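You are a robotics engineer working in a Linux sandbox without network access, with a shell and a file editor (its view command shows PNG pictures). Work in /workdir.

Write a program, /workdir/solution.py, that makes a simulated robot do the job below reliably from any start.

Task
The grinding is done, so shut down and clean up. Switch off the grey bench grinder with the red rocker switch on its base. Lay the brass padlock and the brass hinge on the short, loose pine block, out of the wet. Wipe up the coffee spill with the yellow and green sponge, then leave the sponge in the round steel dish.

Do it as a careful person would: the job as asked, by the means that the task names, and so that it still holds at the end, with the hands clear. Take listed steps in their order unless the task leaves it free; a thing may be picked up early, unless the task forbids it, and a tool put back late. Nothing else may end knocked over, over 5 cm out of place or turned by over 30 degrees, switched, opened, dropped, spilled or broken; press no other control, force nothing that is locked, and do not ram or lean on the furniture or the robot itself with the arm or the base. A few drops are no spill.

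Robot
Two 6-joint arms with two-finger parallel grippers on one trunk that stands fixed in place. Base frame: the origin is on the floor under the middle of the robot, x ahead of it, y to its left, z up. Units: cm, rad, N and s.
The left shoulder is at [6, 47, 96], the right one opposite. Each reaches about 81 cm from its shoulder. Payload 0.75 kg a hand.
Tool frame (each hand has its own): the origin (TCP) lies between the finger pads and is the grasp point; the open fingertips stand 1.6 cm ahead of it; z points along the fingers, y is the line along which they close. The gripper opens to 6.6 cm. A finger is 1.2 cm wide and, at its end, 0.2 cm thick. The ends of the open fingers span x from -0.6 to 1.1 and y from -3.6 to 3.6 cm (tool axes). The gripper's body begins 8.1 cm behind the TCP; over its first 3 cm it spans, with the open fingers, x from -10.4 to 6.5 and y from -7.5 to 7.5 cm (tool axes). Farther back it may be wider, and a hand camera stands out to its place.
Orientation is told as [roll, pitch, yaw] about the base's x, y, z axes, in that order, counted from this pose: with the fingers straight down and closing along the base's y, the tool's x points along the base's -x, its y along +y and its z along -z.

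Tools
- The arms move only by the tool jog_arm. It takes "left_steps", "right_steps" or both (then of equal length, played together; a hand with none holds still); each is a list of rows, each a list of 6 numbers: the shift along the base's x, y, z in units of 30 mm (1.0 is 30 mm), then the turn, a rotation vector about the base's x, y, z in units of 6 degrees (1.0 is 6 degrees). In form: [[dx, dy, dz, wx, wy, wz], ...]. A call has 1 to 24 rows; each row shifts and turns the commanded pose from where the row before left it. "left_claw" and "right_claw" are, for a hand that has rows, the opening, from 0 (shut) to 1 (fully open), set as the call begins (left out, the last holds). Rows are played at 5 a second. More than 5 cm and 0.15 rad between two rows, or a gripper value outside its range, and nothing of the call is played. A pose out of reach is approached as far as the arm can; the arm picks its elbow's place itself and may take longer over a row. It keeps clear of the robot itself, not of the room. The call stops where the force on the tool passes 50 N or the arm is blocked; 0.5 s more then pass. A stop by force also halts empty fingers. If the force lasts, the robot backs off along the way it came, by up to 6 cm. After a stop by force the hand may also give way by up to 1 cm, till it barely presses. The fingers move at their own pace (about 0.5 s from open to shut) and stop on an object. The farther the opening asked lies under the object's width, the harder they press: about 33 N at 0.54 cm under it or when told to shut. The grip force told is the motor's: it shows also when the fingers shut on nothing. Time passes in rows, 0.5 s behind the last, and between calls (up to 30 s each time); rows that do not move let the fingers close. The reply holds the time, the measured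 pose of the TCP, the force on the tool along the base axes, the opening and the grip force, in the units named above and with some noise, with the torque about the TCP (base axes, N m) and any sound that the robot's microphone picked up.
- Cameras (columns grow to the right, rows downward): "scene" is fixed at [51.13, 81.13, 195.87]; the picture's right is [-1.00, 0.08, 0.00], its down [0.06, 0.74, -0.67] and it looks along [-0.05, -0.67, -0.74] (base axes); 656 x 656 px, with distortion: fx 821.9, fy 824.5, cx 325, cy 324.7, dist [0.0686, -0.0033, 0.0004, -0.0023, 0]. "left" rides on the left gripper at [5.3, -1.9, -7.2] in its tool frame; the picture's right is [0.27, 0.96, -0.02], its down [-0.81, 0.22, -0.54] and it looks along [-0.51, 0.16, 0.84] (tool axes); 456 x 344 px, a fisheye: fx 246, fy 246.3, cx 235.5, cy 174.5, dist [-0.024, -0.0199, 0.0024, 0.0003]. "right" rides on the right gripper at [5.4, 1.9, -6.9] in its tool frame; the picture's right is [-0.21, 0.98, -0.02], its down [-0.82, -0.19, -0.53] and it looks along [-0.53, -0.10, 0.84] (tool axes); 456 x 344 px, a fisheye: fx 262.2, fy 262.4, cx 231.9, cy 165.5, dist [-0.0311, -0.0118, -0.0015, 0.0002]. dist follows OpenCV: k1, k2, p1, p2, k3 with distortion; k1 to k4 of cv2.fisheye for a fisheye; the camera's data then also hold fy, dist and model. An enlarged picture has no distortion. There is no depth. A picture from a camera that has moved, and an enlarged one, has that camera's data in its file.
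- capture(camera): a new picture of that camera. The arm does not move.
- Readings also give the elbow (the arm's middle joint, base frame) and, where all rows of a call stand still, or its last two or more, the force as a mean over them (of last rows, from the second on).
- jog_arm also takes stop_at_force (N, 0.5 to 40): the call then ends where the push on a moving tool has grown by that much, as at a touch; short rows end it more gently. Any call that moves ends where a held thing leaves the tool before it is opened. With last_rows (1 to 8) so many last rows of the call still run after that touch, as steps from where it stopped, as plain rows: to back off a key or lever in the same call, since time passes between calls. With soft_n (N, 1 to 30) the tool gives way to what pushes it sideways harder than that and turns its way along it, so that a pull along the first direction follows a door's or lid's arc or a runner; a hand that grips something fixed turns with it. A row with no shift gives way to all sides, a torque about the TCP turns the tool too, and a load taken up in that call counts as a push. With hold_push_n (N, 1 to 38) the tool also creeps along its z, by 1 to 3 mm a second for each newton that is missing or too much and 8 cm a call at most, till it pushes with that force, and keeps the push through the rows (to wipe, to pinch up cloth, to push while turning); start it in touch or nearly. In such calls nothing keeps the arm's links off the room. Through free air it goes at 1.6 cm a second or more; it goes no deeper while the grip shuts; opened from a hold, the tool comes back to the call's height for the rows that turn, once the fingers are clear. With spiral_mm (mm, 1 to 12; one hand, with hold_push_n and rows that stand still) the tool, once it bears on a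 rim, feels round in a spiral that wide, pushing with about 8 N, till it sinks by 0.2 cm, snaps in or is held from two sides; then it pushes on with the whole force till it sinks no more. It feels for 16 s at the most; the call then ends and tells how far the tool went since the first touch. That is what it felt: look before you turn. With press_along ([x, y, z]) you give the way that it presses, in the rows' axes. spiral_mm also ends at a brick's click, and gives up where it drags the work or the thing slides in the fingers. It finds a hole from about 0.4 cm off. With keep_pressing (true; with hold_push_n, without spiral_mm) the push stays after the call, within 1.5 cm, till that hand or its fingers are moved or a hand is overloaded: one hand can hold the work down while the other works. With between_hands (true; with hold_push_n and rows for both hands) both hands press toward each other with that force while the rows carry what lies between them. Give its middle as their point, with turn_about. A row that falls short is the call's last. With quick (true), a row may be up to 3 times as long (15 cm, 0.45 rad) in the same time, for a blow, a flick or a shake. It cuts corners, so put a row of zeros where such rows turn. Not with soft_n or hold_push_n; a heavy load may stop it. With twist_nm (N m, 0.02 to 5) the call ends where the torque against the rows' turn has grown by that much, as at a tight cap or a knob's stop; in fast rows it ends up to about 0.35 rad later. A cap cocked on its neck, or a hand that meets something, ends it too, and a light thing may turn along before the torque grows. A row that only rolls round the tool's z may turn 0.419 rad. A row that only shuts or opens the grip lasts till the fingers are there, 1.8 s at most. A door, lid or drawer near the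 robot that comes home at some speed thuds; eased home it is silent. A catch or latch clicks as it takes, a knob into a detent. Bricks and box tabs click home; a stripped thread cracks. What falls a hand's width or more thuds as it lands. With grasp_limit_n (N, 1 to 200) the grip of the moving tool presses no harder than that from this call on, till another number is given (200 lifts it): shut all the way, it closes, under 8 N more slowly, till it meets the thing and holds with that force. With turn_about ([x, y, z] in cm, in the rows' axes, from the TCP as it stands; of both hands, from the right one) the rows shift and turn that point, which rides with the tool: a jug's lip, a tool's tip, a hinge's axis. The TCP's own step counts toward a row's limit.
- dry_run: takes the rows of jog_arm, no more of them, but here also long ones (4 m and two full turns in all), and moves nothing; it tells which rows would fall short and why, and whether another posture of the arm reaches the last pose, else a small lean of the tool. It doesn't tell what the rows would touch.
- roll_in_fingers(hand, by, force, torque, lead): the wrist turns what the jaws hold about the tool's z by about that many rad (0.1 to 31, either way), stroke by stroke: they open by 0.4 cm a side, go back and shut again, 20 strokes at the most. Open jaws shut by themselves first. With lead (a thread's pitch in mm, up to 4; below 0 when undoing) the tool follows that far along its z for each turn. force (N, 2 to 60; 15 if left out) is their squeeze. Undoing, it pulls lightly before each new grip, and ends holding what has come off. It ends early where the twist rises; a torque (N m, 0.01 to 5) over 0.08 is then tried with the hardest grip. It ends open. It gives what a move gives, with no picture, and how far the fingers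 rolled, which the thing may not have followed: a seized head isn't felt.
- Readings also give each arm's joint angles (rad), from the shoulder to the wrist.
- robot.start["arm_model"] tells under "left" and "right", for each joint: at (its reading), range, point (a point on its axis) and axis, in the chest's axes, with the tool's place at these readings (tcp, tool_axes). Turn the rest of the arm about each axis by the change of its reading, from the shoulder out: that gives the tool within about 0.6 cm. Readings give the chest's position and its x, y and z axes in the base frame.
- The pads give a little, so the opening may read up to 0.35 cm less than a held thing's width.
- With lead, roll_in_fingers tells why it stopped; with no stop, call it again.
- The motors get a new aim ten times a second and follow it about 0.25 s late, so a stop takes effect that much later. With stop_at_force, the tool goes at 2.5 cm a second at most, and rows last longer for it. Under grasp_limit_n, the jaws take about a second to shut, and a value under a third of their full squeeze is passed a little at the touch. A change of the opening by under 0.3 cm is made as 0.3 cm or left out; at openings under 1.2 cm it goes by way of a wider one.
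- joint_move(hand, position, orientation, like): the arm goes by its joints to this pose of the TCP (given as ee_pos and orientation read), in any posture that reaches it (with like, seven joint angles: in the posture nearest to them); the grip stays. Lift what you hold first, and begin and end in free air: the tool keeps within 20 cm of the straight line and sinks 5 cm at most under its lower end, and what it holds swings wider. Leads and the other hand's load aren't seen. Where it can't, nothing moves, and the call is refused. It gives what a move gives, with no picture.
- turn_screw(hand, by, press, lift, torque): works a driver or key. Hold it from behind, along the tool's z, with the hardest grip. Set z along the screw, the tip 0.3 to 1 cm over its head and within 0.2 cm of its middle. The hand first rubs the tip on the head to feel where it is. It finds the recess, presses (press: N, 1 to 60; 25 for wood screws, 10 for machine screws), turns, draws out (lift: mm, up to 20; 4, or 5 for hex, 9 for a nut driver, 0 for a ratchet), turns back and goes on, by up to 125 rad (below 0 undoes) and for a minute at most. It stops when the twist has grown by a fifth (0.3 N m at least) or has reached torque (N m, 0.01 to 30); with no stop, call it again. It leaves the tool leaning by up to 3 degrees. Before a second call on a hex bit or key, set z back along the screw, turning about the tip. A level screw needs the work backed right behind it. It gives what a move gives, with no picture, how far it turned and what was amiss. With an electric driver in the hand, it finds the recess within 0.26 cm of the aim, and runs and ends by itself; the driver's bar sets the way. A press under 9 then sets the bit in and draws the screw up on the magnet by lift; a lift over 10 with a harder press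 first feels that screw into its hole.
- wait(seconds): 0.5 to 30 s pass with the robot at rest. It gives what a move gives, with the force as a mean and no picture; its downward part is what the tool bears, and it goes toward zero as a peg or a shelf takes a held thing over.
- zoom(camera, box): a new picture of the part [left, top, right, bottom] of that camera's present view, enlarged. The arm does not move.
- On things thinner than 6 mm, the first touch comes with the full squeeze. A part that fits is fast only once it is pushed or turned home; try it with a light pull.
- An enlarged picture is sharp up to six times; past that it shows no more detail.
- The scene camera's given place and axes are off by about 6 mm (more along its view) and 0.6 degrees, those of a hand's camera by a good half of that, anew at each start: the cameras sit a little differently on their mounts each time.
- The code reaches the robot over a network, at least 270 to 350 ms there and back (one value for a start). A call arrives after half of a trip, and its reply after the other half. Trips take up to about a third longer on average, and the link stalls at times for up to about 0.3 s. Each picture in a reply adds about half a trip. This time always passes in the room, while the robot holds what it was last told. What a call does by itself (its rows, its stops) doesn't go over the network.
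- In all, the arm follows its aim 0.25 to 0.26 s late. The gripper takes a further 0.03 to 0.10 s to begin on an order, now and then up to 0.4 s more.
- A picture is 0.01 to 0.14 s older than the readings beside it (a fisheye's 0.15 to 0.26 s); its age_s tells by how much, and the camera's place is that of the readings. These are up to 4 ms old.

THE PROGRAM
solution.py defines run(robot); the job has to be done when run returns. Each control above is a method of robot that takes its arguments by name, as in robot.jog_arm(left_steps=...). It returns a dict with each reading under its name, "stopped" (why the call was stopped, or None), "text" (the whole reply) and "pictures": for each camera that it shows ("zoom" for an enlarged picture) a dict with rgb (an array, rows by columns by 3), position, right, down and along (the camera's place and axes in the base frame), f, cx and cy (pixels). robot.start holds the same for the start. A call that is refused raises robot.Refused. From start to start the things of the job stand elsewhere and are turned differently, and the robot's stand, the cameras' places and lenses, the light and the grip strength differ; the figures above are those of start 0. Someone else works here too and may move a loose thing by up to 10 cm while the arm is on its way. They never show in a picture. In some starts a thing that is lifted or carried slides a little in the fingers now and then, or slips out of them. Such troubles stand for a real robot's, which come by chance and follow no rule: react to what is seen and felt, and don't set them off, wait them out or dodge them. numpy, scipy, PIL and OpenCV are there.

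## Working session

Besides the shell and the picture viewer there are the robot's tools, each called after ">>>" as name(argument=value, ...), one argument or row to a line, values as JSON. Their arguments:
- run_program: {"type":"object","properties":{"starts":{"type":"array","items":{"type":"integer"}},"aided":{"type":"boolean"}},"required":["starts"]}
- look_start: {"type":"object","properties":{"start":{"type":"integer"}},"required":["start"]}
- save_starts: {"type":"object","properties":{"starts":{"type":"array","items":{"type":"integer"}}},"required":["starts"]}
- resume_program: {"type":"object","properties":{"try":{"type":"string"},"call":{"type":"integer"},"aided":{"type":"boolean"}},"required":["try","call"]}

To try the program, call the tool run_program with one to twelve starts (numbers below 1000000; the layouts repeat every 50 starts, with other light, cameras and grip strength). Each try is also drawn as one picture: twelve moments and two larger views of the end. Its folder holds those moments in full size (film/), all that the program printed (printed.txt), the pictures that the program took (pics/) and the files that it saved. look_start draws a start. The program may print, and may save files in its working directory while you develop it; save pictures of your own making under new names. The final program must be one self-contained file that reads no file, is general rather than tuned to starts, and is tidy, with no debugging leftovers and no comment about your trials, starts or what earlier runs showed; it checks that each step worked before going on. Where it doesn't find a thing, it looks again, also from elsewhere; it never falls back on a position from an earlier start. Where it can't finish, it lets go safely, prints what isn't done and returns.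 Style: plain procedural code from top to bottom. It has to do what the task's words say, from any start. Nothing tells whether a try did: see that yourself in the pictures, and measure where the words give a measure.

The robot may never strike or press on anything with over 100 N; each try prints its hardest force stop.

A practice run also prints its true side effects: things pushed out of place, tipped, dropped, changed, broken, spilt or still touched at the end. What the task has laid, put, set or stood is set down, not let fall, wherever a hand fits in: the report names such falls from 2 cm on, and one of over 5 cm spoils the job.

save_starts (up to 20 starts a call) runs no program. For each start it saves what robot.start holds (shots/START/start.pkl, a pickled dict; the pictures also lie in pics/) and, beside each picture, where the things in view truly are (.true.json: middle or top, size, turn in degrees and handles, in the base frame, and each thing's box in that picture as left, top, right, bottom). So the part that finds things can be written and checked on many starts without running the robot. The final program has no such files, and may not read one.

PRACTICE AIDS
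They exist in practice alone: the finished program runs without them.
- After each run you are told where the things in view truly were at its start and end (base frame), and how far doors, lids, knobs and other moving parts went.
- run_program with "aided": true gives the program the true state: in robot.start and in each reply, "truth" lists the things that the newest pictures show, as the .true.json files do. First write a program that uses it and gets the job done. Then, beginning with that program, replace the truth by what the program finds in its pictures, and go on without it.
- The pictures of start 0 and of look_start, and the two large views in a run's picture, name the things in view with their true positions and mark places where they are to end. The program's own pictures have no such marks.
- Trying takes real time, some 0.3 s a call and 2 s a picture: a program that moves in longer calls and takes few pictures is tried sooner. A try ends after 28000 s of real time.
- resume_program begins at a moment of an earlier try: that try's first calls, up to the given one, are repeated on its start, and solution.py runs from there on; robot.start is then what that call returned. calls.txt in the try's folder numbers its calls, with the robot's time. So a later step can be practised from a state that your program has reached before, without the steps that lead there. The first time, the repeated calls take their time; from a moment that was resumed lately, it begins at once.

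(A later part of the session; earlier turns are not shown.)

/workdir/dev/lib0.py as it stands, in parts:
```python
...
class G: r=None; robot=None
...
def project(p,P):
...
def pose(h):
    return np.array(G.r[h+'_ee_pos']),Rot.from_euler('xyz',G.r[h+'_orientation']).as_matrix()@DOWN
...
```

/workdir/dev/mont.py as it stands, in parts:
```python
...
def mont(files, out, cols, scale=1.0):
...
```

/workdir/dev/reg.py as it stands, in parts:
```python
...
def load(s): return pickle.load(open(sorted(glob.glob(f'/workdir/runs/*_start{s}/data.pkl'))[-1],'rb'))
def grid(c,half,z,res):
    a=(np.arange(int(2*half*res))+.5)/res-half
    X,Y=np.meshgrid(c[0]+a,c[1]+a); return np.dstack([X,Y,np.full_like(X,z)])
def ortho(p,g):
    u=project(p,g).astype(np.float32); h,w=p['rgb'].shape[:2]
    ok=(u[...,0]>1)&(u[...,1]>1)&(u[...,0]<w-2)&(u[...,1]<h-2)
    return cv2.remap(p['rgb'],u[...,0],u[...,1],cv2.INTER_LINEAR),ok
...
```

>>> run_program(
  starts=[1,2,7,9,10,14,15,24,26,39],
  aided=true,
)

```text
start 1: the program ran to its end; ended at 89 s after 59 calls; force stops 0; side effects: sponge was laid on the spill, not wiped over it; picture: runs/011_start1/film.png
truly, at the start (base frame, cm): bench grinder switch middle [81.0, -31.3, 87.9], turned to 7.0 degrees (shut -7.0, open 7.0); padlock middle [42.7, 27.3, 85.8], turned -80.0 degrees; pine block middle [42.3, 3.1, 87.3], turned 163.0 degrees; hinge middle [34.9, 15.0, 85.4], turned 112.0 degrees; sponge middle [51.4, -36.2, 86.7]; steel parts dish middle [63.6, -26.9, 87.3], turned -45.0 degrees; thick screw middle [50.8, 25.4, 85.4], turned 18.0 degrees; sanding block middle [57.7, 4.4, 86.6], turned 2.0 degrees; driver chuck middle [58.6, 28.7, 104.1], turned to 0.0 degrees (shut 0.0, open 360.0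); bench battery charger middle [61.1, 16.1, 87.6], turned -80.0 degrees; thick screw middle [54.2, 29.9, 85.4], turned 1.0 degrees; steel plate middle [33.7, 38.1, 85.5], turned -82.0 degrees; bench charger plug middle [60.4, -3.9, 85.8], turned -87.0 degrees; thick screw middle [47.6, 35.0, 85.4], turned -95.0 degrees; driver trigger middle [65.4, 29.4, 99.7], slid to -0.0 (shut 0.0, open 0.7); cordless driver middle [67.6, 29.7, 98.1], turned 96.0 degrees
truly, at the end (base frame, cm): bench grinder switch middle [81.0, -31.3, 87.9], turned to 7.0 degrees (shut -7.0, open 7.0); padlock middle [42.7, 27.3, 85.8], turned -80.0 degrees; pine block middle [42.4, 2.9, 87.3], turned 163.0 degrees; hinge middle [34.9, 15.0, 85.4], turned 112.0 degrees; sponge middle [51.4, -36.2, 86.7]; steel parts dish middle [63.6, -26.9, 87.3], turned -45.0 degrees; bench grinder wheels middle [88.5, -31.0, 97.6], turned to 1675152.2 degrees (shut 0.0, open 180.0); hard-wired grinder flex middle [89.1, -16.1, 86.0]; bench charger plug middle [60.4, -3.9, 85.8], turned -87.0 degrees; steel plate middle [33.7, 38.1, 85.5], turned -82.0 degrees; sanding block middle [57.7, 4.4, 86.6], turned 2.0 degrees; funnel middle [93.3, -73.2, 95.6], turned -142.0 degrees; measuring jug middle [69.4, -77.4, 96.3], turned -109.0 degrees
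truly, parts that move: bench grinder switch turns from -7 (shut) to 7 (open) degrees: 7 at the start, 7 to 7 on the way, 7 at the end; driver chuck turns from 0 (shut) to 360 (open) degrees: 0 at the start, 0 to 0 on the way, 0 at the end; driver trigger slides from 0 (shut) to 7 (open) mm: -0 at the start, -0 to -0 on the way, -0 at the end; driver pack gauge button slides from 0 (shut) to 2 (open) mm: -0 at the start, -0 to -0 on the way, -0 at the end; right started screw slides from 0 (shut) to 22 (open) mm: 0 at the start, 0 to 0 on the way, 0 at the end; bench grinder wheels turns from 0 (shut) to 180 (open) degrees: 1.3087e+06 at the start, 1.3087e+06 to 1.67515e+06 on the way, 1.67515e+06 at the end

start 2: the program ran to its end; ended at 80 s after 59 calls; force stops 0; side effects: sponge was laid on the spill, not wiped over it; picture: runs/011_start2/film.png
truly, at the start (base frame, cm): bench grinder switch middle [81.8, -27.3, 88.8], turned to 7.0 degrees (shut -7.0, open 7.0); padlock middle [45.3, 25.8, 86.8], turned -171.0 degrees; pine block middle [43.2, 12.1, 88.3], turned -86.0 degrees; hinge middle [33.8, 30.8, 86.4], turned -76.0 degrees; sponge middle [43.6, -39.8, 87.7]; steel parts dish middle [64.0, -22.7, 88.3], turned -30.0 degrees; sanding block middle [57.3, 7.6, 87.6], turned 4.0 degrees; thick screw middle [46.9, 34.6, 86.4], turned -23.0 degrees; driver chuck middle [60.1, 31.0, 105.1], turned to 0.0 degrees (shut 0.0, open 360.0); bench battery charger middle [60.2, 19.3, 88.6], turned -78.0 degrees; measuring jug middle [67.6, -67.7, 97.3], turned -94.0 degrees; bench charger plug middle [61.5, -2.7, 86.8], turned -78.0 degrees; thick screw middle [56.0, 29.7, 86.4], turned 64.0 degrees
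truly, at the end (base frame, cm): bench grinder switch middle [81.8, -27.3, 88.8], turned to 7.0 degrees (shut -7.0, open 7.0); padlock middle [45.3, 25.8, 86.8], turned -171.0 degrees; pine block middle [43.2, 12.1, 88.3], turned -86.0 degrees; hinge middle [33.8, 30.8, 86.4], turned -76.0 degrees; sponge middle [43.6, -39.8, 87.7]; steel parts dish middle [64.0, -22.7, 88.3], turned -30.0 degrees; bench grinder wheels middle [89.3, -26.7, 98.6], turned to 1523036.0 degrees (shut 0.0, open 180.0); hard-wired grinder flex middle [89.4, -11.8, 87.0]; bench charger plug middle [61.5, -2.7, 86.8], turned -78.0 degrees; funnel middle [95.3, -60.6, 96.3], turned -83.0 degrees; measuring jug middle [67.6, -67.7, 97.3], turned -94.0 degrees; sanding block middle [57.3, 7.6, 87.6], turned 4.0 degrees; steel plate middle [35.6, 46.7, 86.5], turned -58.0 degrees
truly, parts that move: bench grinder switch turns from -7 (shut) to 7 (open) degrees: 7 at the start, 7 to 7 on the way, 7 at the end; driver chuck turns from 0 (shut) to 360 (open) degrees: 0 at the start, 0 to 0 on the way, 0 at the end; driver trigger slides from 0 (shut) to 7 (open) mm: -0 at the start, -0 to -0 on the way, -0 at the end; driver pack gauge button slides from 0 (shut) to 2 (open) mm: -0 at the start, -0 to -0 on the way, -0 at the end; right started screw slides from 0 (shut) to 22 (open) mm: 0 at the start, 0 to 0 on the way, 0 at the end; middle started screw slides from 0 (shut) to 22 (open) mm: 0 at the start, 0 to 0 on the way, 0 at the end; bench grinder wheels turns from 0 (shut) to 180 (open) degrees: 1.35479e+06 at the start, 1.35479e+06 to 1.52304e+06 on the way, 1.52304e+06 at the end

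start 7: the program ran to its end; ended at 81 s after 58 calls; force stops 0; side effects: sponge was laid on the spill, not wiped over it; picture: runs/011_start7/film.png
truly, at the start (base frame, cm): bench grinder switch middle [75.4, -22.4, 88.7], turned to 7.0 degrees (shut -7.0, open 7.0); padlock middle [28.3, 23.4, 86.6], turned -92.0 degrees; pine block middle [38.1, 12.6, 88.1], turned 165.0 degrees; hinge middle [26.8, 34.6, 86.2], turned 7.0 degrees; sponge middle [32.1, -24.0, 87.5]; steel parts dish middle [56.2, -15.3, 88.1], turned 4.0 degrees; sanding block middle [53.7, 14.2, 87.4], turned 0.0 degrees; thick screw middle [49.5, 32.7, 86.2], turned 38.0 degrees; bench charger plug middle [58.0, 6.0, 86.6], turned -99.0 degrees; bench battery charger middle [57.5, 25.7, 88.4], turned -82.0 degrees; driver chuck middle [58.8, 41.2, 104.9], turned to 0.0 degrees (shut 0.0, open 360.0); steel plate middle [34.3, 47.7, 86.3], turned -115.0 degrees
truly, at the end (base frame, cm): bench grinder switch middle [75.4, -22.4, 88.7], turned to 7.0 degrees (shut -7.0, open 7.0); padlock middle [28.3, 23.4, 86.6], turned -92.0 degrees; pine block middle [38.1, 12.6, 88.1], turned 165.0 degrees; hinge middle [26.8, 34.6, 86.2], turned 7.0 degrees; sponge middle [32.1, -24.0, 87.5]; steel parts dish middle [56.2, -15.3, 88.1], turned 4.0 degrees; bench grinder wheels middle [83.0, -22.5, 98.4], turned to 1495282.6 degrees (shut 0.0, open 180.0); hard-wired grinder flex middle [84.1, -7.5, 86.8]; bench charger plug middle [58.0, 6.0, 86.6], turned -99.0 degrees; funnel middle [86.8, -56.3, 95.9], turned -135.0 degrees; measuring jug middle [59.1, -57.9, 97.1], turned -18.0 degrees; sanding block middle [53.7, 14.2, 87.4], turned 0.0 degrees
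truly, parts that move: bench grinder switch turns from -7 (shut) to 7 (open) degrees: 7 at the start, 7 to 7 on the way, 7 at the end; driver chuck turns from 0 (shut) to 360 (open) degrees: 0 at the start, 0 to 0 on the way, 0 at the end; driver trigger slides from 0 (shut) to 7 (open) mm: -0 at the start, -0 to -0 on the way, -0 at the end; middle started screw slides from 0 (shut) to 22 (open) mm: 0 at the start, 0 to 0 on the way, 0 at the end; driver pack gauge button slides from 0 (shut) to 2 (open) mm: -0 at the start, -0 to -0 on the way, -0 at the end; bench grinder wheels turns from 0 (shut) to 180 (open) degrees: 1.0242e+06 at the start, 1.0242e+06 to 1.49528e+06 on the way, 1.49528e+06 at the end

start 9: the program ran to its end; ended at 81 s after 58 calls; force stops 0; side effects: sponge was laid on the spill, not wiped over it; picture: runs/011_start9/film.png
truly, at the start (base frame, cm): bench grinder switch middle [79.6, -29.7, 89.6], turned to 7.0 degrees (shut -7.0, open 7.0); padlock middle [52.9, 25.3, 87.6], turned -99.0 degrees; pine block middle [44.9, 11.4, 89.0], turned -6.0 degrees; hinge middle [41.7, 21.2, 87.2], turned -123.0 degrees; sponge middle [41.3, -33.4, 88.5]; steel parts dish middle [66.6, -16.8, 89.1], turned 95.0 degrees; sanding block middle [61.2, 8.7, 88.3], turned -5.0 degrees; bench charger plug middle [60.7, 1.2, 87.5], turned -97.0 degrees; thick screw middle [61.8, 28.2, 87.2], turned -28.0 degrees; bench battery charger middle [66.0, 19.8, 89.3], turned -87.0 degrees; thick screw middle [56.0, 36.7, 87.2], turned 5.0 degrees; thick screw middle [53.0, 40.9, 87.2], turned -42.0 degrees; driver chuck middle [63.6, 36.9, 105.8], turned to 0.0 degrees (shut 0.0, open 360.0)
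truly, at the end (base frame, cm): bench grinder switch middle [79.6, -29.7, 89.6], turned to 7.0 degrees (shut -7.0, open 7.0); padlock middle [52.9, 25.3, 87.6], turned -99.0 degrees; pine block middle [44.9, 11.4, 89.0], turned -6.0 degrees; hinge middle [41.7, 21.2, 87.2], turned -123.0 degrees; sponge middle [41.3, -33.4, 88.5]; steel parts dish middle [66.6, -16.8, 89.1], turned 95.0 degrees; bench grinder wheels middle [87.1, -30.4, 99.3], turned to 1504705.1 degrees (shut 0.0, open 180.0); hard-wired grinder flex middle [89.6, -15.7, 87.8]; measuring jug middle [71.2, -67.1, 98.1], turned -22.0 degrees; funnel middle [87.2, -66.4, 96.9], turned -43.0 degrees; bench charger plug middle [60.7, 1.2, 87.5], turned -97.0 degrees; sanding block middle [61.2, 8.7, 88.3], turned -5.0 degrees
truly, parts that move: bench grinder switch turns from -7 (shut) to 7 (open) degrees: 7 at the start, 7 to 7 on the way, 7 at the end; driver chuck turns from 0 (shut) to 360 (open) degrees: 0 at the start, 0 to 0 on the way, 0 at the end; driver pack gauge button slides from 0 (shut) to 2 (open) mm: -0 at the start, -0 to -0 on the way, -0 at the end; driver trigger slides from 0 (shut) to 7 (open) mm: -0 at the start, -0 to -0 on the way, -0 at the end; bench grinder wheels turns from 0 (shut) to 180 (open) degrees: 1.31298e+06 at the start, 1.31298e+06 to 1.50471e+06 on the way, 1.50471e+06 at the end

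start 10: the program ran to its end; ended at 80 s after 58 calls; force stops 0; side effects: sponge was laid on the spill, not wiped over it; picture: runs/011_start10/film.png
truly, at the start (base frame, cm): bench grinder switch middle [83.2, -23.6, 89.0], turned to 7.0 degrees (shut -7.0, open 7.0); padlock middle [47.0, 23.8, 86.9], turned -136.0 degrees; pine block middle [38.5, 5.6, 88.4], turned -80.0 degrees; hinge middle [38.1, 22.3, 86.6], turned 4.0 degrees; sponge middle [61.1, -33.6, 87.8]; steel parts dish middle [64.9, -15.1, 88.4], turned -85.0 degrees; sanding block middle [56.6, 10.8, 87.7], turned 15.0 degrees; thick screw middle [50.4, 33.1, 86.5], turned 24.0 degrees; thick screw middle [55.3, 31.3, 86.5], turned 25.0 degrees; bench battery charger middle [61.2, 22.8, 88.7], turned -77.0 degrees; thick screw middle [45.9, 40.5, 86.5], turned -96.0 degrees; bench charger plug middle [64.6, 3.9, 86.9], turned -77.0 degrees; driver chuck middle [63.2, 39.9, 105.2], turned to 0.0 degrees (shut 0.0, open 360.0); steel plate middle [31.8, 52.5, 86.6], turned -90.0 degrees
truly, at the end (base frame, cm): bench grinder switch middle [83.2, -23.6, 89.0], turned to 7.0 degrees (shut -7.0, open 7.0); padlock middle [47.0, 23.8, 86.9], turned -136.0 degrees; pine block middle [38.5, 5.6, 88.4], turned -80.0 degrees; hinge middle [38.1, 22.3, 86.6], turned 4.0 degrees; sponge middle [61.1, -33.6, 87.8]; steel parts dish middle [64.9, -15.1, 88.4], turned -85.0 degrees; bench grinder wheels middle [90.7, -23.0, 98.7], turned to 1477636.5 degrees (shut 0.0, open 180.0); hard-wired grinder flex middle [90.6, -8.0, 87.1]; bench charger plug middle [64.6, 3.9, 86.9], turned -77.0 degrees; measuring jug middle [77.5, -65.3, 97.4], turned -40.0 degrees; funnel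 middle [93.6, -65.1, 96.9], turned -75.0 degrees; sanding block middle [56.6, 10.8, 87.7], turned 15.0 degrees
truly, parts that move: bench grinder switch turns from -7 (shut) to 7 (open) degrees: 7 at the start, 7 to 7 on the way, 7 at the end; driver chuck turns from 0 (shut) to 360 (open) degrees: 0 at the start, 0 to 0 on the way, 0 at the end; driver trigger slides from 0 (shut) to 7 (open) mm: -0 at the start, -0 to -0 on the way, -0 at the end; right started screw slides from 0 (shut) to 22 (open) mm: 0 at the start, 0 to 0 on the way, 0 at the end; driver pack gauge button slides from 0 (shut) to 2 (open) mm: -0 at the start, -0 to -0 on the way, -0 at the end; bench grinder wheels turns from 0 (shut) to 180 (open) degrees: 1.11864e+06 at the start, 1.11864e+06 to 1.47764e+06 on the way, 1.47764e+06 at the end

start 14: the program ran to its end; ended at 75 s after 58 calls; force stops 0; side effects: sponge was laid on the spill, not wiped over it; picture: runs/011_start14/film.png
truly, at the start (base frame, cm): bench grinder switch middle [78.7, -31.6, 89.2], turned to 7.0 degrees (shut -7.0, open 7.0); padlock middle [50.6, 23.6, 87.2], turned 78.0 degrees; pine block middle [37.2, 16.7, 88.6], turned 142.0 degrees; hinge middle [34.3, 30.4, 86.7], turned -88.0 degrees; sponge middle [54.4, -34.2, 88.0]; steel parts dish middle [63.6, -13.8, 88.6], turned 156.0 degrees; sanding block middle [55.5, 4.8, 87.9], turned 27.0 degrees; bench charger plug middle [64.6, -4.7, 87.1], turned -88.0 degrees; thick screw middle [50.5, 34.6, 86.7], turned -38.0 degrees; thick screw middle [59.3, 27.0, 86.7], turned 67.0 degrees; driver chuck middle [62.6, 32.2, 105.4], turned to 0.0 degrees (shut 0.0, open 360.0); bench battery charger middle [63.5, 17.4, 88.9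], turned -86.0 degrees
truly, at the end (base frame, cm): bench grinder switch middle [78.7, -31.6, 89.2], turned to 7.0 degrees (shut -7.0, open 7.0); padlock middle [50.6, 23.6, 87.2], turned 78.0 degrees; pine block middle [37.2, 16.7, 88.6], turned 142.0 degrees; hinge middle [34.3, 30.4, 86.7], turned -88.0 degrees; sponge middle [54.4, -34.2, 88.0]; steel parts dish middle [63.6, -13.8, 88.6], turned 156.0 degrees; bench grinder wheels middle [86.2, -32.1, 98.9], turned to 1400023.9 degrees (shut 0.0, open 180.0); hard-wired grinder flex middle [88.3, -17.3, 87.3]; bench charger plug middle [64.6, -4.7, 87.1], turned -88.0 degrees; measuring jug middle [63.8, -67.2, 97.7], turned -116.0 degrees; funnel middle [82.3, -69.0, 96.8], turned -55.0 degrees; sanding block middle [55.5, 4.8, 87.9], turned 27.0 degrees
truly, parts that move: bench grinder switch turns from -7 (shut) to 7 (open) degrees: 7 at the start, 7 to 7 on the way, 7 at the end; driver chuck turns from 0 (shut) to 360 (open) degrees: 0 at the start, 0 to 0 on the way, 0 at the end; driver trigger slides from 0 (shut) to 7 (open) mm: -0 at the start, -0 to -0 on the way, -0 at the end; right started screw slides from 0 (shut) to 22 (open) mm: 0 at the start, 0 to 0 on the way, 0 at the end; middle started screw slides from 0 (shut) to 22 (open) mm: 0 at the start, 0 to 0 on the way, 0 at the end; driver pack gauge button slides from 0 (shut) to 2 (open) mm: -0 at the start, -0 to -0 on the way, -0 at the end; bench grinder wheels turns from 0 (shut) to 180 (open) degrees: 1.05488e+06 at the start, 1.05488e+06 to 1.40002e+06 on the way, 1.40002e+06 at the end

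start 15: the program ran to its end; ended at 83 s after 58 calls; force stops 0; side effects: sponge was laid on the spill, not wiped over it; picture: runs/011_start15/film.png
truly, at the start (base frame, cm): bench grinder switch middle [80.2, -28.1, 89.7], turned to 7.0 degrees (shut -7.0, open 7.0); padlock middle [49.8, 25.1, 87.7], turned -32.0 degrees; pine block middle [39.0, 9.1, 89.1], turned 61.0 degrees; hinge middle [41.4, 39.8, 87.3], turned 64.0 degrees; sponge middle [57.1, -28.7, 88.6]; steel parts dish middle [64.4, -11.8, 89.2], turned -10.0 degrees; sanding block middle [57.6, 9.0, 88.4], turned 16.0 degrees; bench charger plug middle [60.9, 4.0, 87.6], turned -97.0 degrees; thick screw middle [59.1, 29.5, 87.2], turned -5.0 degrees; thick screw middle [56.8, 34.5, 87.2], turned 11.0 degrees
truly, at the end (base frame, cm): bench grinder switch middle [80.2, -28.1, 89.7], turned to 7.0 degrees (shut -7.0, open 7.0); padlock middle [49.8, 25.1, 87.7], turned -32.0 degrees; pine block middle [39.0, 9.1, 89.1], turned 61.0 degrees; hinge middle [41.4, 39.8, 87.3], turned 64.0 degrees; sponge middle [57.1, -28.7, 88.6]; steel parts dish middle [64.4, -11.8, 89.2], turned -10.0 degrees; bench grinder wheels middle [87.7, -29.0, 99.4], turned to 1532972.2 degrees (shut 0.0, open 180.0); hard-wired grinder flex middle [90.4, -14.2, 87.9]; funnel middle [83.4, -66.5, 96.9], turned -115.0 degrees; bench charger plug middle [60.9, 4.0, 87.6], turned -97.0 degrees; measuring jug middle [69.6, -70.9, 98.2], turned -111.0 degrees; sanding block middle [57.6, 9.0, 88.4], turned 16.0 degrees
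truly, parts that move: bench grinder switch turns from -7 (shut) to 7 (open) degrees: 7 at the start, 7 to 7 on the way, 7 at the end; driver chuck turns from 0 (shut) to 360 (open) degrees: 0 at the start, 0 to 0 on the way, 0 at the end; driver trigger slides from 0 (shut) to 7 (open) mm: -0 at the start, -0 to -0 on the way, -0 at the end; right started screw slides from 0 (shut) to 22 (open) mm: 0 at the start, 0 to 0 on the way, 0 at the end; bench grinder wheels turns from 0 (shut) to 180 (open) degrees: 1.16029e+06 at the start, 1.16029e+06 to 1.53297e+06 on the way, 1.53297e+06 at the end

start 24: the program ran to its end; ended at 79 s after 58 calls; force stops 0; side effects: sponge was laid on the spill, not wiped over it; picture: runs/011_start24/film.png
truly, at the start (base frame, cm): bench grinder switch middle [81.4, -28.1, 88.4], turned to 7.0 degrees (shut -7.0, open 7.0); padlock middle [40.7, 24.5, 86.4], turned -154.0 degrees; pine block middle [35.9, 1.0, 87.8], turned 113.0 degrees; hinge middle [25.9, 25.3, 86.0], turned -172.0 degrees; sponge middle [51.7, -24.1, 87.3]; steel parts dish middle [70.7, -24.0, 87.9], turned -7.0 degrees; sanding block middle [55.7, 7.4, 87.1], turned -7.0 degrees; thick screw middle [48.3, 25.3, 85.9], turned -20.0 degrees; steel plate middle [32.1, 39.5, 86.0], turned -73.0 degrees; bench battery charger middle [60.4, 18.8, 88.1], turned -79.0 degrees; bench charger plug middle [60.8, -4.3, 86.3], turned -68.0 degrees; driver chuck middle [62.4, 29.5, 104.6], turned to 0.0 degrees (shut 0.0, open 360.0); thick screw middle [48.4, 37.8, 85.9], turned -119.0 degrees; thick screw middle [53.5, 36.3, 85.9], turned 9.0 degrees
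truly, at the end (base frame, cm): bench grinder switch middle [81.4, -28.1, 88.4], turned to 7.0 degrees (shut -7.0, open 7.0); padlock middle [40.7, 24.5, 86.4], turned -154.0 degrees; pine block middle [35.9, 1.0, 87.8], turned 113.0 degrees; hinge middle [25.9, 25.3, 86.0], turned -172.0 degrees; sponge middle [51.7, -24.1, 87.3]; steel parts dish middle [70.7, -24.0, 87.9], turned -7.0 degrees; bench grinder wheels middle [88.9, -27.6, 98.1], turned to 1461532.0 degrees (shut 0.0, open 180.0); hard-wired grinder flex middle [89.1, -12.7, 86.6]; bench charger plug middle [60.8, -4.3, 86.3], turned -68.0 degrees; measuring jug middle [71.1, -64.9, 96.9], turned -45.0 degrees; steel plate middle [32.1, 39.5, 86.0], turned -73.0 degrees; funnel middle [96.2, -67.1, 95.7], turned -49.0 degrees; sanding block middle [55.7, 7.4, 87.1], turned -7.0 degrees
truly, parts that move: bench grinder switch turns from -7 (shut) to 7 (open) degrees: 7 at the start, 7 to 7 on the way, 7 at the end; driver chuck turns from 0 (shut) to 360 (open) degrees: 0 at the start, 0 to 0 on the way, 0 at the end; driver trigger slides from 0 (shut) to 7 (open) mm: -0 at the start, -0 to -0 on the way, -0 at the end; right started screw slides from 0 (shut) to 22 (open) mm: 0 at the start, 0 to 0 on the way, 0 at the end; middle started screw slides from 0 (shut) to 22 (open) mm: 0 at the start, 0 to 0 on the way, 0 at the end; driver pack gauge button slides from 0 (shut) to 2 (open) mm: -0 at the start, -0 to -0 on the way, -0 at the end; bench grinder wheels turns from 0 (shut) to 180 (open) degrees: 1.10305e+06 at the start, 1.10305e+06 to 1.46153e+06 on the way, 1.46153e+06 at the end

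start 26: the program ran to its end; ended at 77 s after 58 calls; force stops 0; side effects: sponge was laid on the spill, not wiped over it; picture: runs/011_start26/film.png
truly, at the start (base frame, cm): bench grinder switch middle [85.8, 32.0, 88.4], turned to 7.0 degrees (shut -7.0, open 7.0); padlock middle [46.7, 81.8, 86.3], turned -54.0 degrees; pine block middle [36.7, 66.7, 87.8], turned -174.0 degrees; hinge middle [32.0, 87.4, 85.9], turned 170.0 degrees; sponge middle [64.8, 22.3, 87.2]; steel parts dish middle [73.1, 40.7, 87.8], turned -32.0 degrees
truly, at the end (base frame, cm): bench grinder switch middle [85.8, 32.0, 88.4], turned to 7.0 degrees (shut -7.0, open 7.0); padlock middle [46.7, 81.8, 86.3], turned -54.0 degrees; pine block middle [36.7, 66.7, 87.8], turned -174.0 degrees; hinge middle [32.0, 87.4, 85.9], turned 170.0 degrees; sponge middle [64.8, 22.3, 87.2]; steel parts dish middle [73.1, 40.7, 87.8], turned -32.0 degrees; bench grinder wheels middle [93.3, 32.7, 98.1], turned to 1428122.8 degrees (shut 0.0, open 180.0); hard-wired grinder flex middle [92.8, 47.7, 86.5]; right workbench drawer middle [59.0, 42.9, 71.6], slid to 0.0 (shut 0.0, open 51.5); bench charger plug middle [61.0, 59.9, 86.3], turned -102.0 degrees; measuring jug middle [78.6, -4.4, 96.8], turned -57.0 degrees; sanding block middle [60.1, 66.0, 87.1], turned 6.0 degrees; funnel middle [99.4, -5.8, 95.4], turned -84.0 degrees; bench charger cord middle [78.0, 77.2, 86.0]
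truly, parts that move: bench grinder switch turns from -7 (shut) to 7 (open) degrees: 7 at the start, 7 to 7 on the way, 7 at the end; driver chuck turns from 0 (shut) to 360 (open) degrees: 0 at the start, 0 to 0 on the way, 0 at the end; driver trigger slides from 0 (shut) to 7 (open) mm: -0 at the start, -0 to -0 on the way, -0 at the end; left started screw slides from 0 (shut) to 22 (open) mm: 0 at the start, 0 to 0 on the way, 0 at the end; driver pack gauge button slides from 0 (shut) to 2 (open) mm: -0 at the start, -0 to -0 on the way, -0 at the end; bench grinder wheels turns from 0 (shut) to 180 (open) degrees: 1.08745e+06 at the start, 1.08745e+06 to 1.42812e+06 on the way, 1.42812e+06 at the end; right workbench drawer slides from 0 (shut) to 515 (open) mm: 0 at the start, 0 to 0 on the way, 0 at the end
   ! ['right hand out of reach, approached as far as the arm can: row 1 (row 1: the arm is stretched; short by 1.3 cm and 0.0 rad)']

start 39: the program ran to its end; ended at 77 s after 57 calls; force stops 0; side effects: sponge was laid on the spill, not wiped over it; picture: runs/011_start39/film.png
truly, at the start (base frame, cm): bench grinder switch middle [83.1, 22.4, 88.5], turned to 7.0 degrees (shut -7.0, open 7.0); padlock middle [46.9, 64.9, 86.5], turned -23.0 degrees; pine block middle [31.6, 49.8, 87.9], turned -121.0 degrees; hinge middle [43.4, 55.6, 86.0], turned 25.0 degrees; sponge middle [43.4, 13.6, 87.3]; steel parts dish middle [62.0, 36.5, 87.9], turned -6.0 degrees; sanding block middle [55.3, 54.9, 87.2], turned 20.0 degrees; bench charger plug middle [64.2, 46.5, 86.4], turned -86.0 degrees; bench battery charger middle [59.4, 68.0, 88.2], turned -75.0 degrees
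truly, at the end (base frame, cm): bench grinder switch middle [83.1, 22.4, 88.5], turned to 7.0 degrees (shut -7.0, open 7.0); padlock middle [46.9, 64.9, 86.5], turned -23.0 degrees; pine block middle [31.9, 49.6, 87.9], turned -121.0 degrees; hinge middle [43.4, 55.6, 86.0], turned 25.0 degrees; sponge middle [43.4, 13.6, 87.3]; steel parts dish middle [62.0, 36.5, 87.9], turned -6.0 degrees; bench grinder wheels middle [90.6, 23.3, 98.2], turned to 1428636.8 degrees (shut 0.0, open 180.0); hard-wired grinder flex middle [90.0, 38.3, 86.6]; bench charger plug middle [64.2, 46.5, 86.4], turned -86.0 degrees; right workbench drawer middle [56.2, 33.0, 71.7], slid to 0.0 (shut 0.0, open 51.5); sanding block middle [55.3, 54.9, 87.2], turned 20.0 degrees; measuring jug middle [80.6, -18.3, 96.9], turned -50.0 degrees; bench charger cord middle [75.5, 67.4, 86.1]; funnel middle [97.2, -15.2, 96.1], turned -83.0 degrees
truly, parts that move: bench grinder switch turns from -7 (shut) to 7 (open) degrees: 7 at the start, 7 to 7 on the way, 7 at the end; driver chuck turns from 0 (shut) to 360 (open) degrees: 0 at the start, 0 to 0 on the way, 0 at the end; driver pack gauge button slides from 0 (shut) to 2 (open) mm: -0 at the start, -0 to -0 on the way, -0 at the end; driver trigger slides from 0 (shut) to 7 (open) mm: -0 at the start, -0 to -0 on the way, -0 at the end; bench grinder wheels turns from 0 (shut) to 180 (open) degrees: 1.25283e+06 at the start, 1.25283e+06 to 1.42864e+06 on the way, 1.42864e+06 at the end; right workbench drawer slides from 0 (shut) to 515 (open) mm: 0 at the start, 0 to 0 on the way, 0 at the end
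```

```bash
cd /workdir/dev
python3 - <<'E'
from reg import *; from mont import mont
ims=[]
SS=(1,2,6,7,9,10,14,15,24,26,28,39)
DD=[load(s) for s in SS]
for n,half,z in(('pine block',13,4.4),('hinge',8,.2),('padlock',6,1.5),('steel parts dish',11,4.4),('bench grinder switch',6,3)):
    for D,T in DD:
        p=[d for d in D if d['tag']=='z '+n][0]['pic']
        ims.append(cv2.resize(ortho(p,grid(T[n]['centre'],half,86+z,160/half))[0][...,::-1],(160,160),interpolation=cv2.INTER_AREA))
for n,half,z in(('hinge',8,.2),('padlock',6,1.5)):
    for D,T in DD:
        p=[d for d in D if d['tag']=='h %s 1'%n][0]['pic']
        ims.append(cv2.resize(ortho(p,grid(T[n]['centre'],half,T[n]['foot_top_z'][0]+z,160/half))[0][...,::-1],(160,160),interpolation=cv2.INTER_AREA))
mont(ims,'m1.png',12)
E
```

```text
(no output)
```

View /workdir/dev/m1.png

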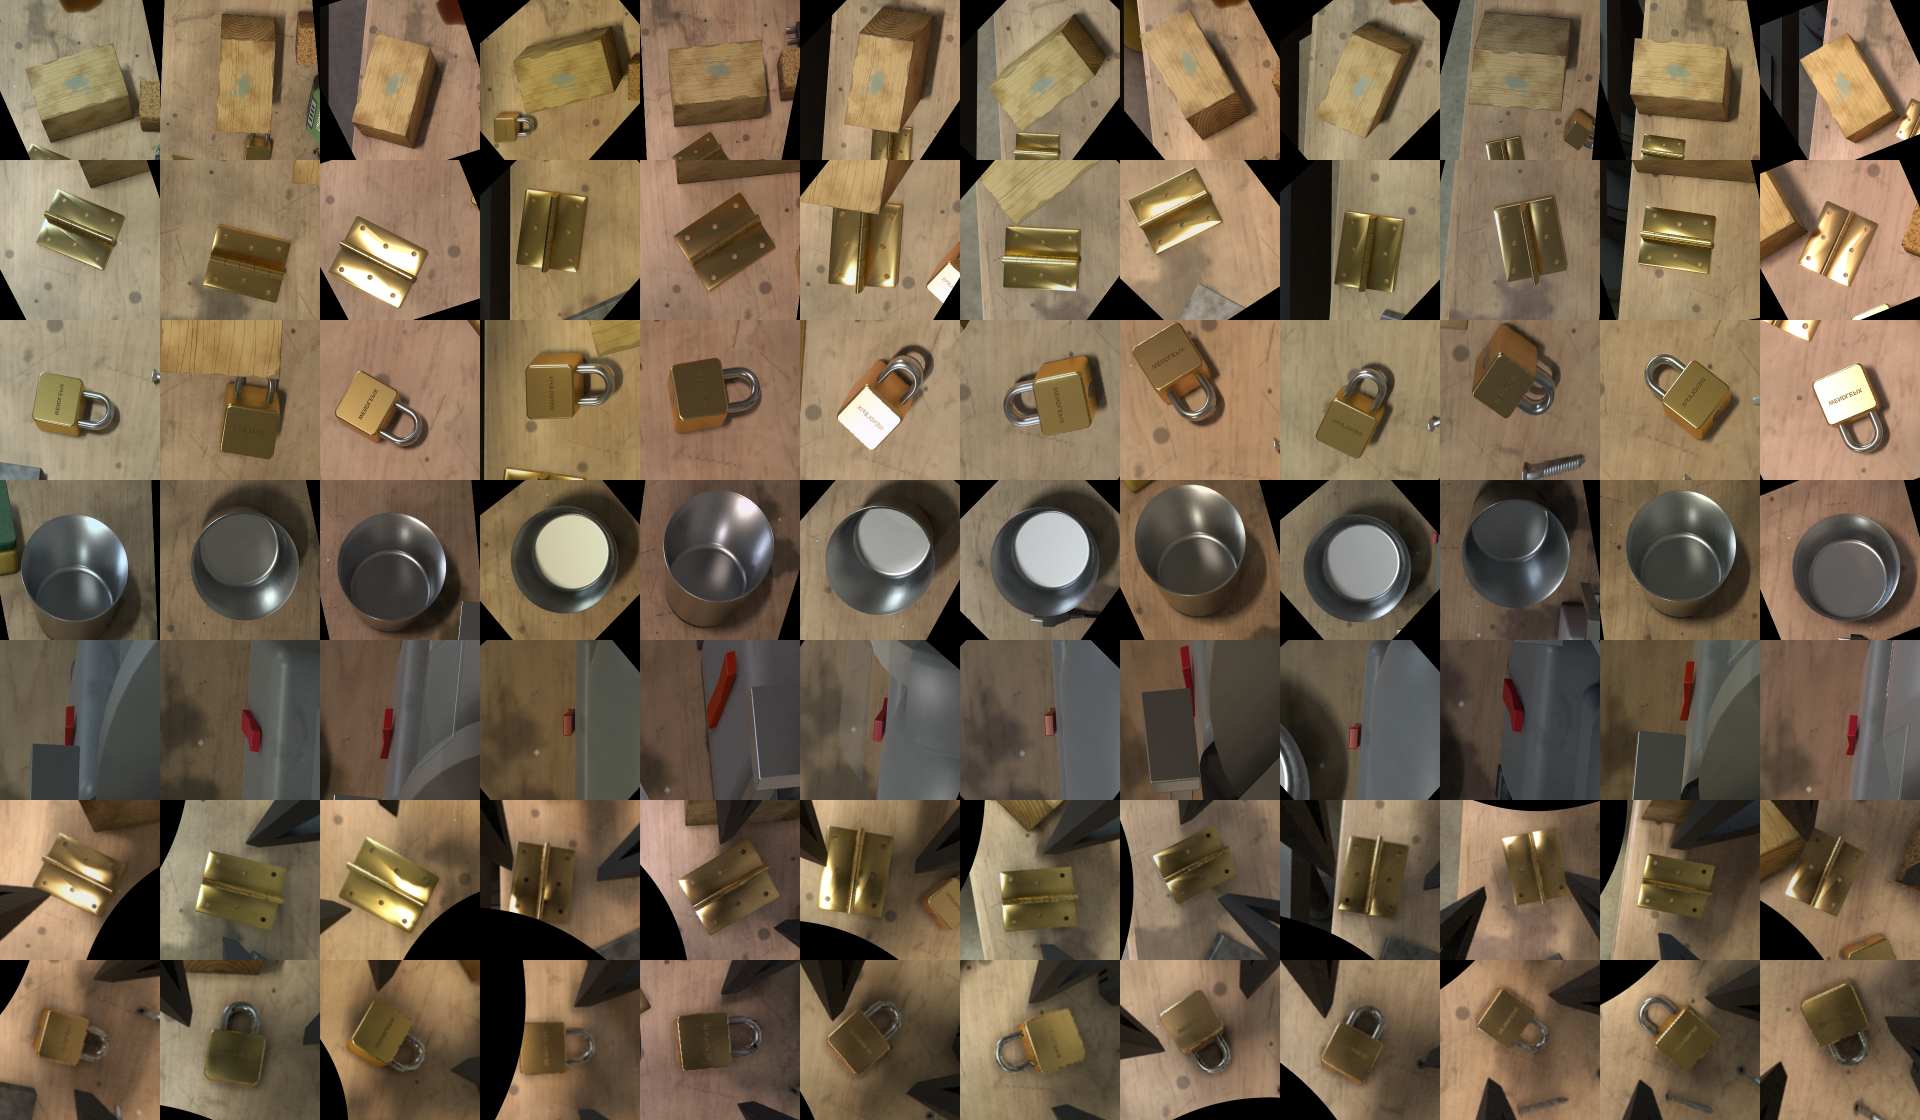

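```bash
cd /workdir/dev; python3 - <<'E'
from reg import *; from mont import mont
ims=[]
SS=(1,2,6,7,9,10,14,15,24,26,28,39)
for s in SS:
    D,T=load(s); sw=T['bench grinder switch']['centre']
    g=grid([55,sw[1]+28],52,86,3.6)[:,45:-45]; im=None
    for d in D[:3]:
        a,ok=ortho(d['pic'],g)
        if im is None: im=a; OK=ok
        im[ok]=a[ok]
    l=np.log(cv2.GaussianBlur(im.astype(np.float32),(0,0),.7)+3); a=l[...,0]-l[...,1]; b=l[...,1]-l[...,2]
    m=OK&(g[...,0]>28)&(g[...,0]<65)&(g[...,1]>sw[1]-12)
    a0,b0=np.median(a[m]),np.median(b[m]); print(s,round(float(a0),2),round(float(b0),2),np.median(im[m],0))
    ims.append(np.clip(np.dstack([128-300*(b-b0),128+150*(b-b0)-250*(a-a0),128+300*(a-a0)+150*(b-b0)]),0,255).astype(np.uint8))
mont(ims,'m1.png',6)
E
```

```text
1 0.06 0.2 [150. 141. 113.]
2 0.16 0.27 [138. 116.  87.]
6 0.22 0.21 [152. 121.  96.]
7 0.19 0.41 [135. 111.  73.]
9 0.24 0.22 [132. 102.  80.]
10 0.15 0.23 [155. 135. 106.]
14 0.11 0.19 [142. 127. 104.]
15 0.21 0.29 [160. 129.  95.]
24 0.1 0.24 [143. 128. 100.]
26 0.16 0.23 [127. 108.  86.]
28 0.17 0.32 [143. 120.  85.]
39 0.22 0.2 [169. 133. 106.]
```

View /workdir/dev/m1.png

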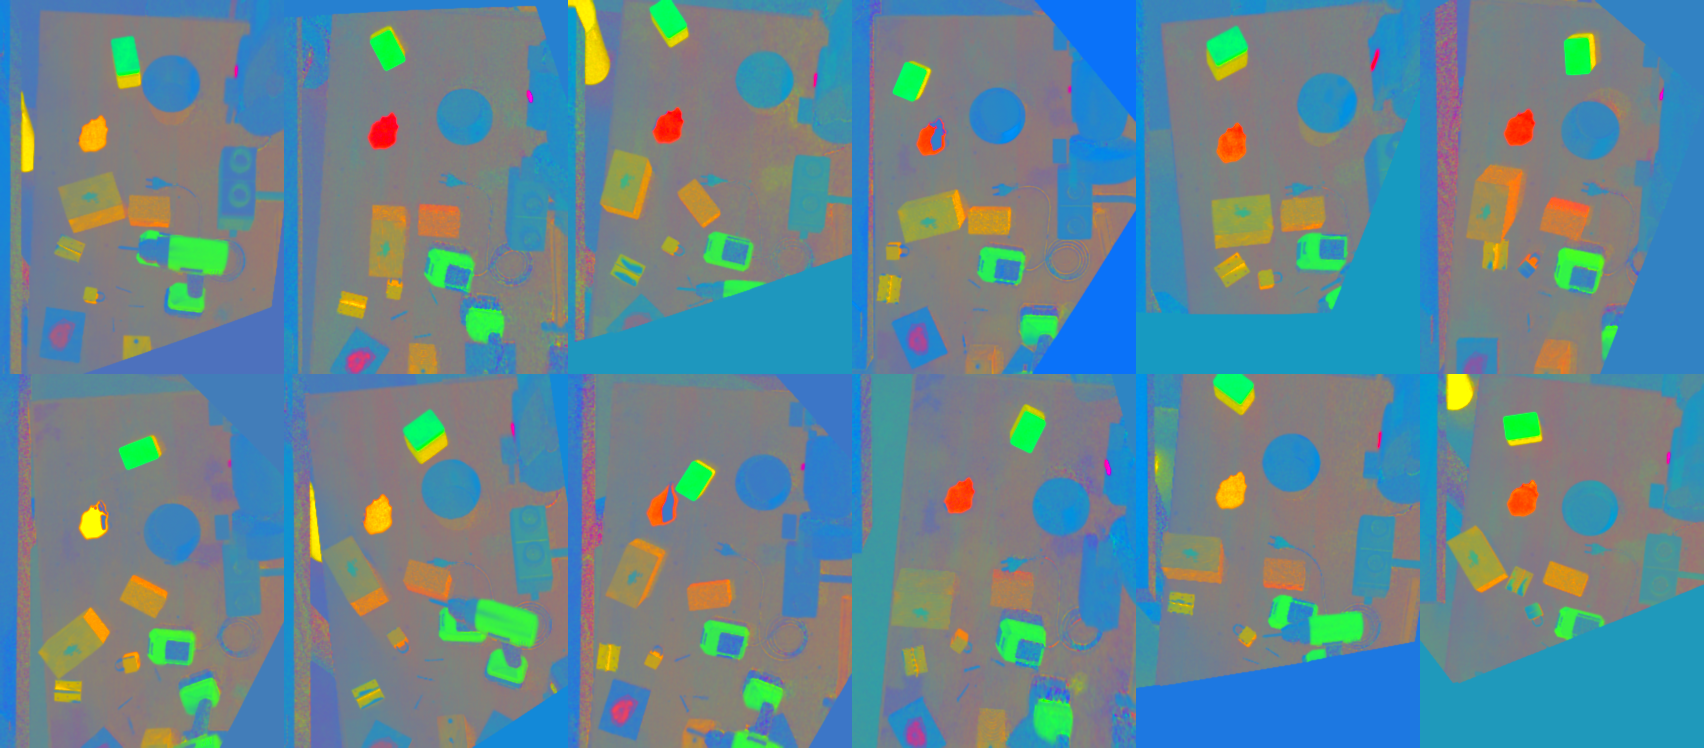

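```bash
cd /workdir/dev; python3 - <<'E'
from reg import *; from mont import mont
ims=[]
for s in (1,2,6,7,9,10):
    D,T=load(s)
    for tag in('h hinge 0','h spill 0'):
        d=[d for d in D if d['tag']==tag][0]; h=min(('left','right'),key=lambda h:np.linalg.norm(d['r'][h+'_ee_pos']-d['pic']['position']))
        G.r=d['r']; p,R=pose(h); im=cv2.resize(d['pic']['rgb'][...,::-1],None,fx=2,fy=2,interpolation=cv2.INTER_CUBIC); im=(255*(im/255.)**.6).astype(np.uint8)
        for sg in(-1,1):
            P=np.array([[-.35,3.3,1.6],[.85,3.3,1.6],[.85,3.45,1.6],[1.5,4.7,-1.4]])*[1,sg,1]
            u=project(d['pic'],p+P@R.T)*2+.5
            cv2.polylines(im,[u.round().astype(np.int32)],False,(0,255,0),1)
        ims.append(im[130:430,160:780])
mont(ims,'m1.png',3)
E
```

```text
(no output)
```

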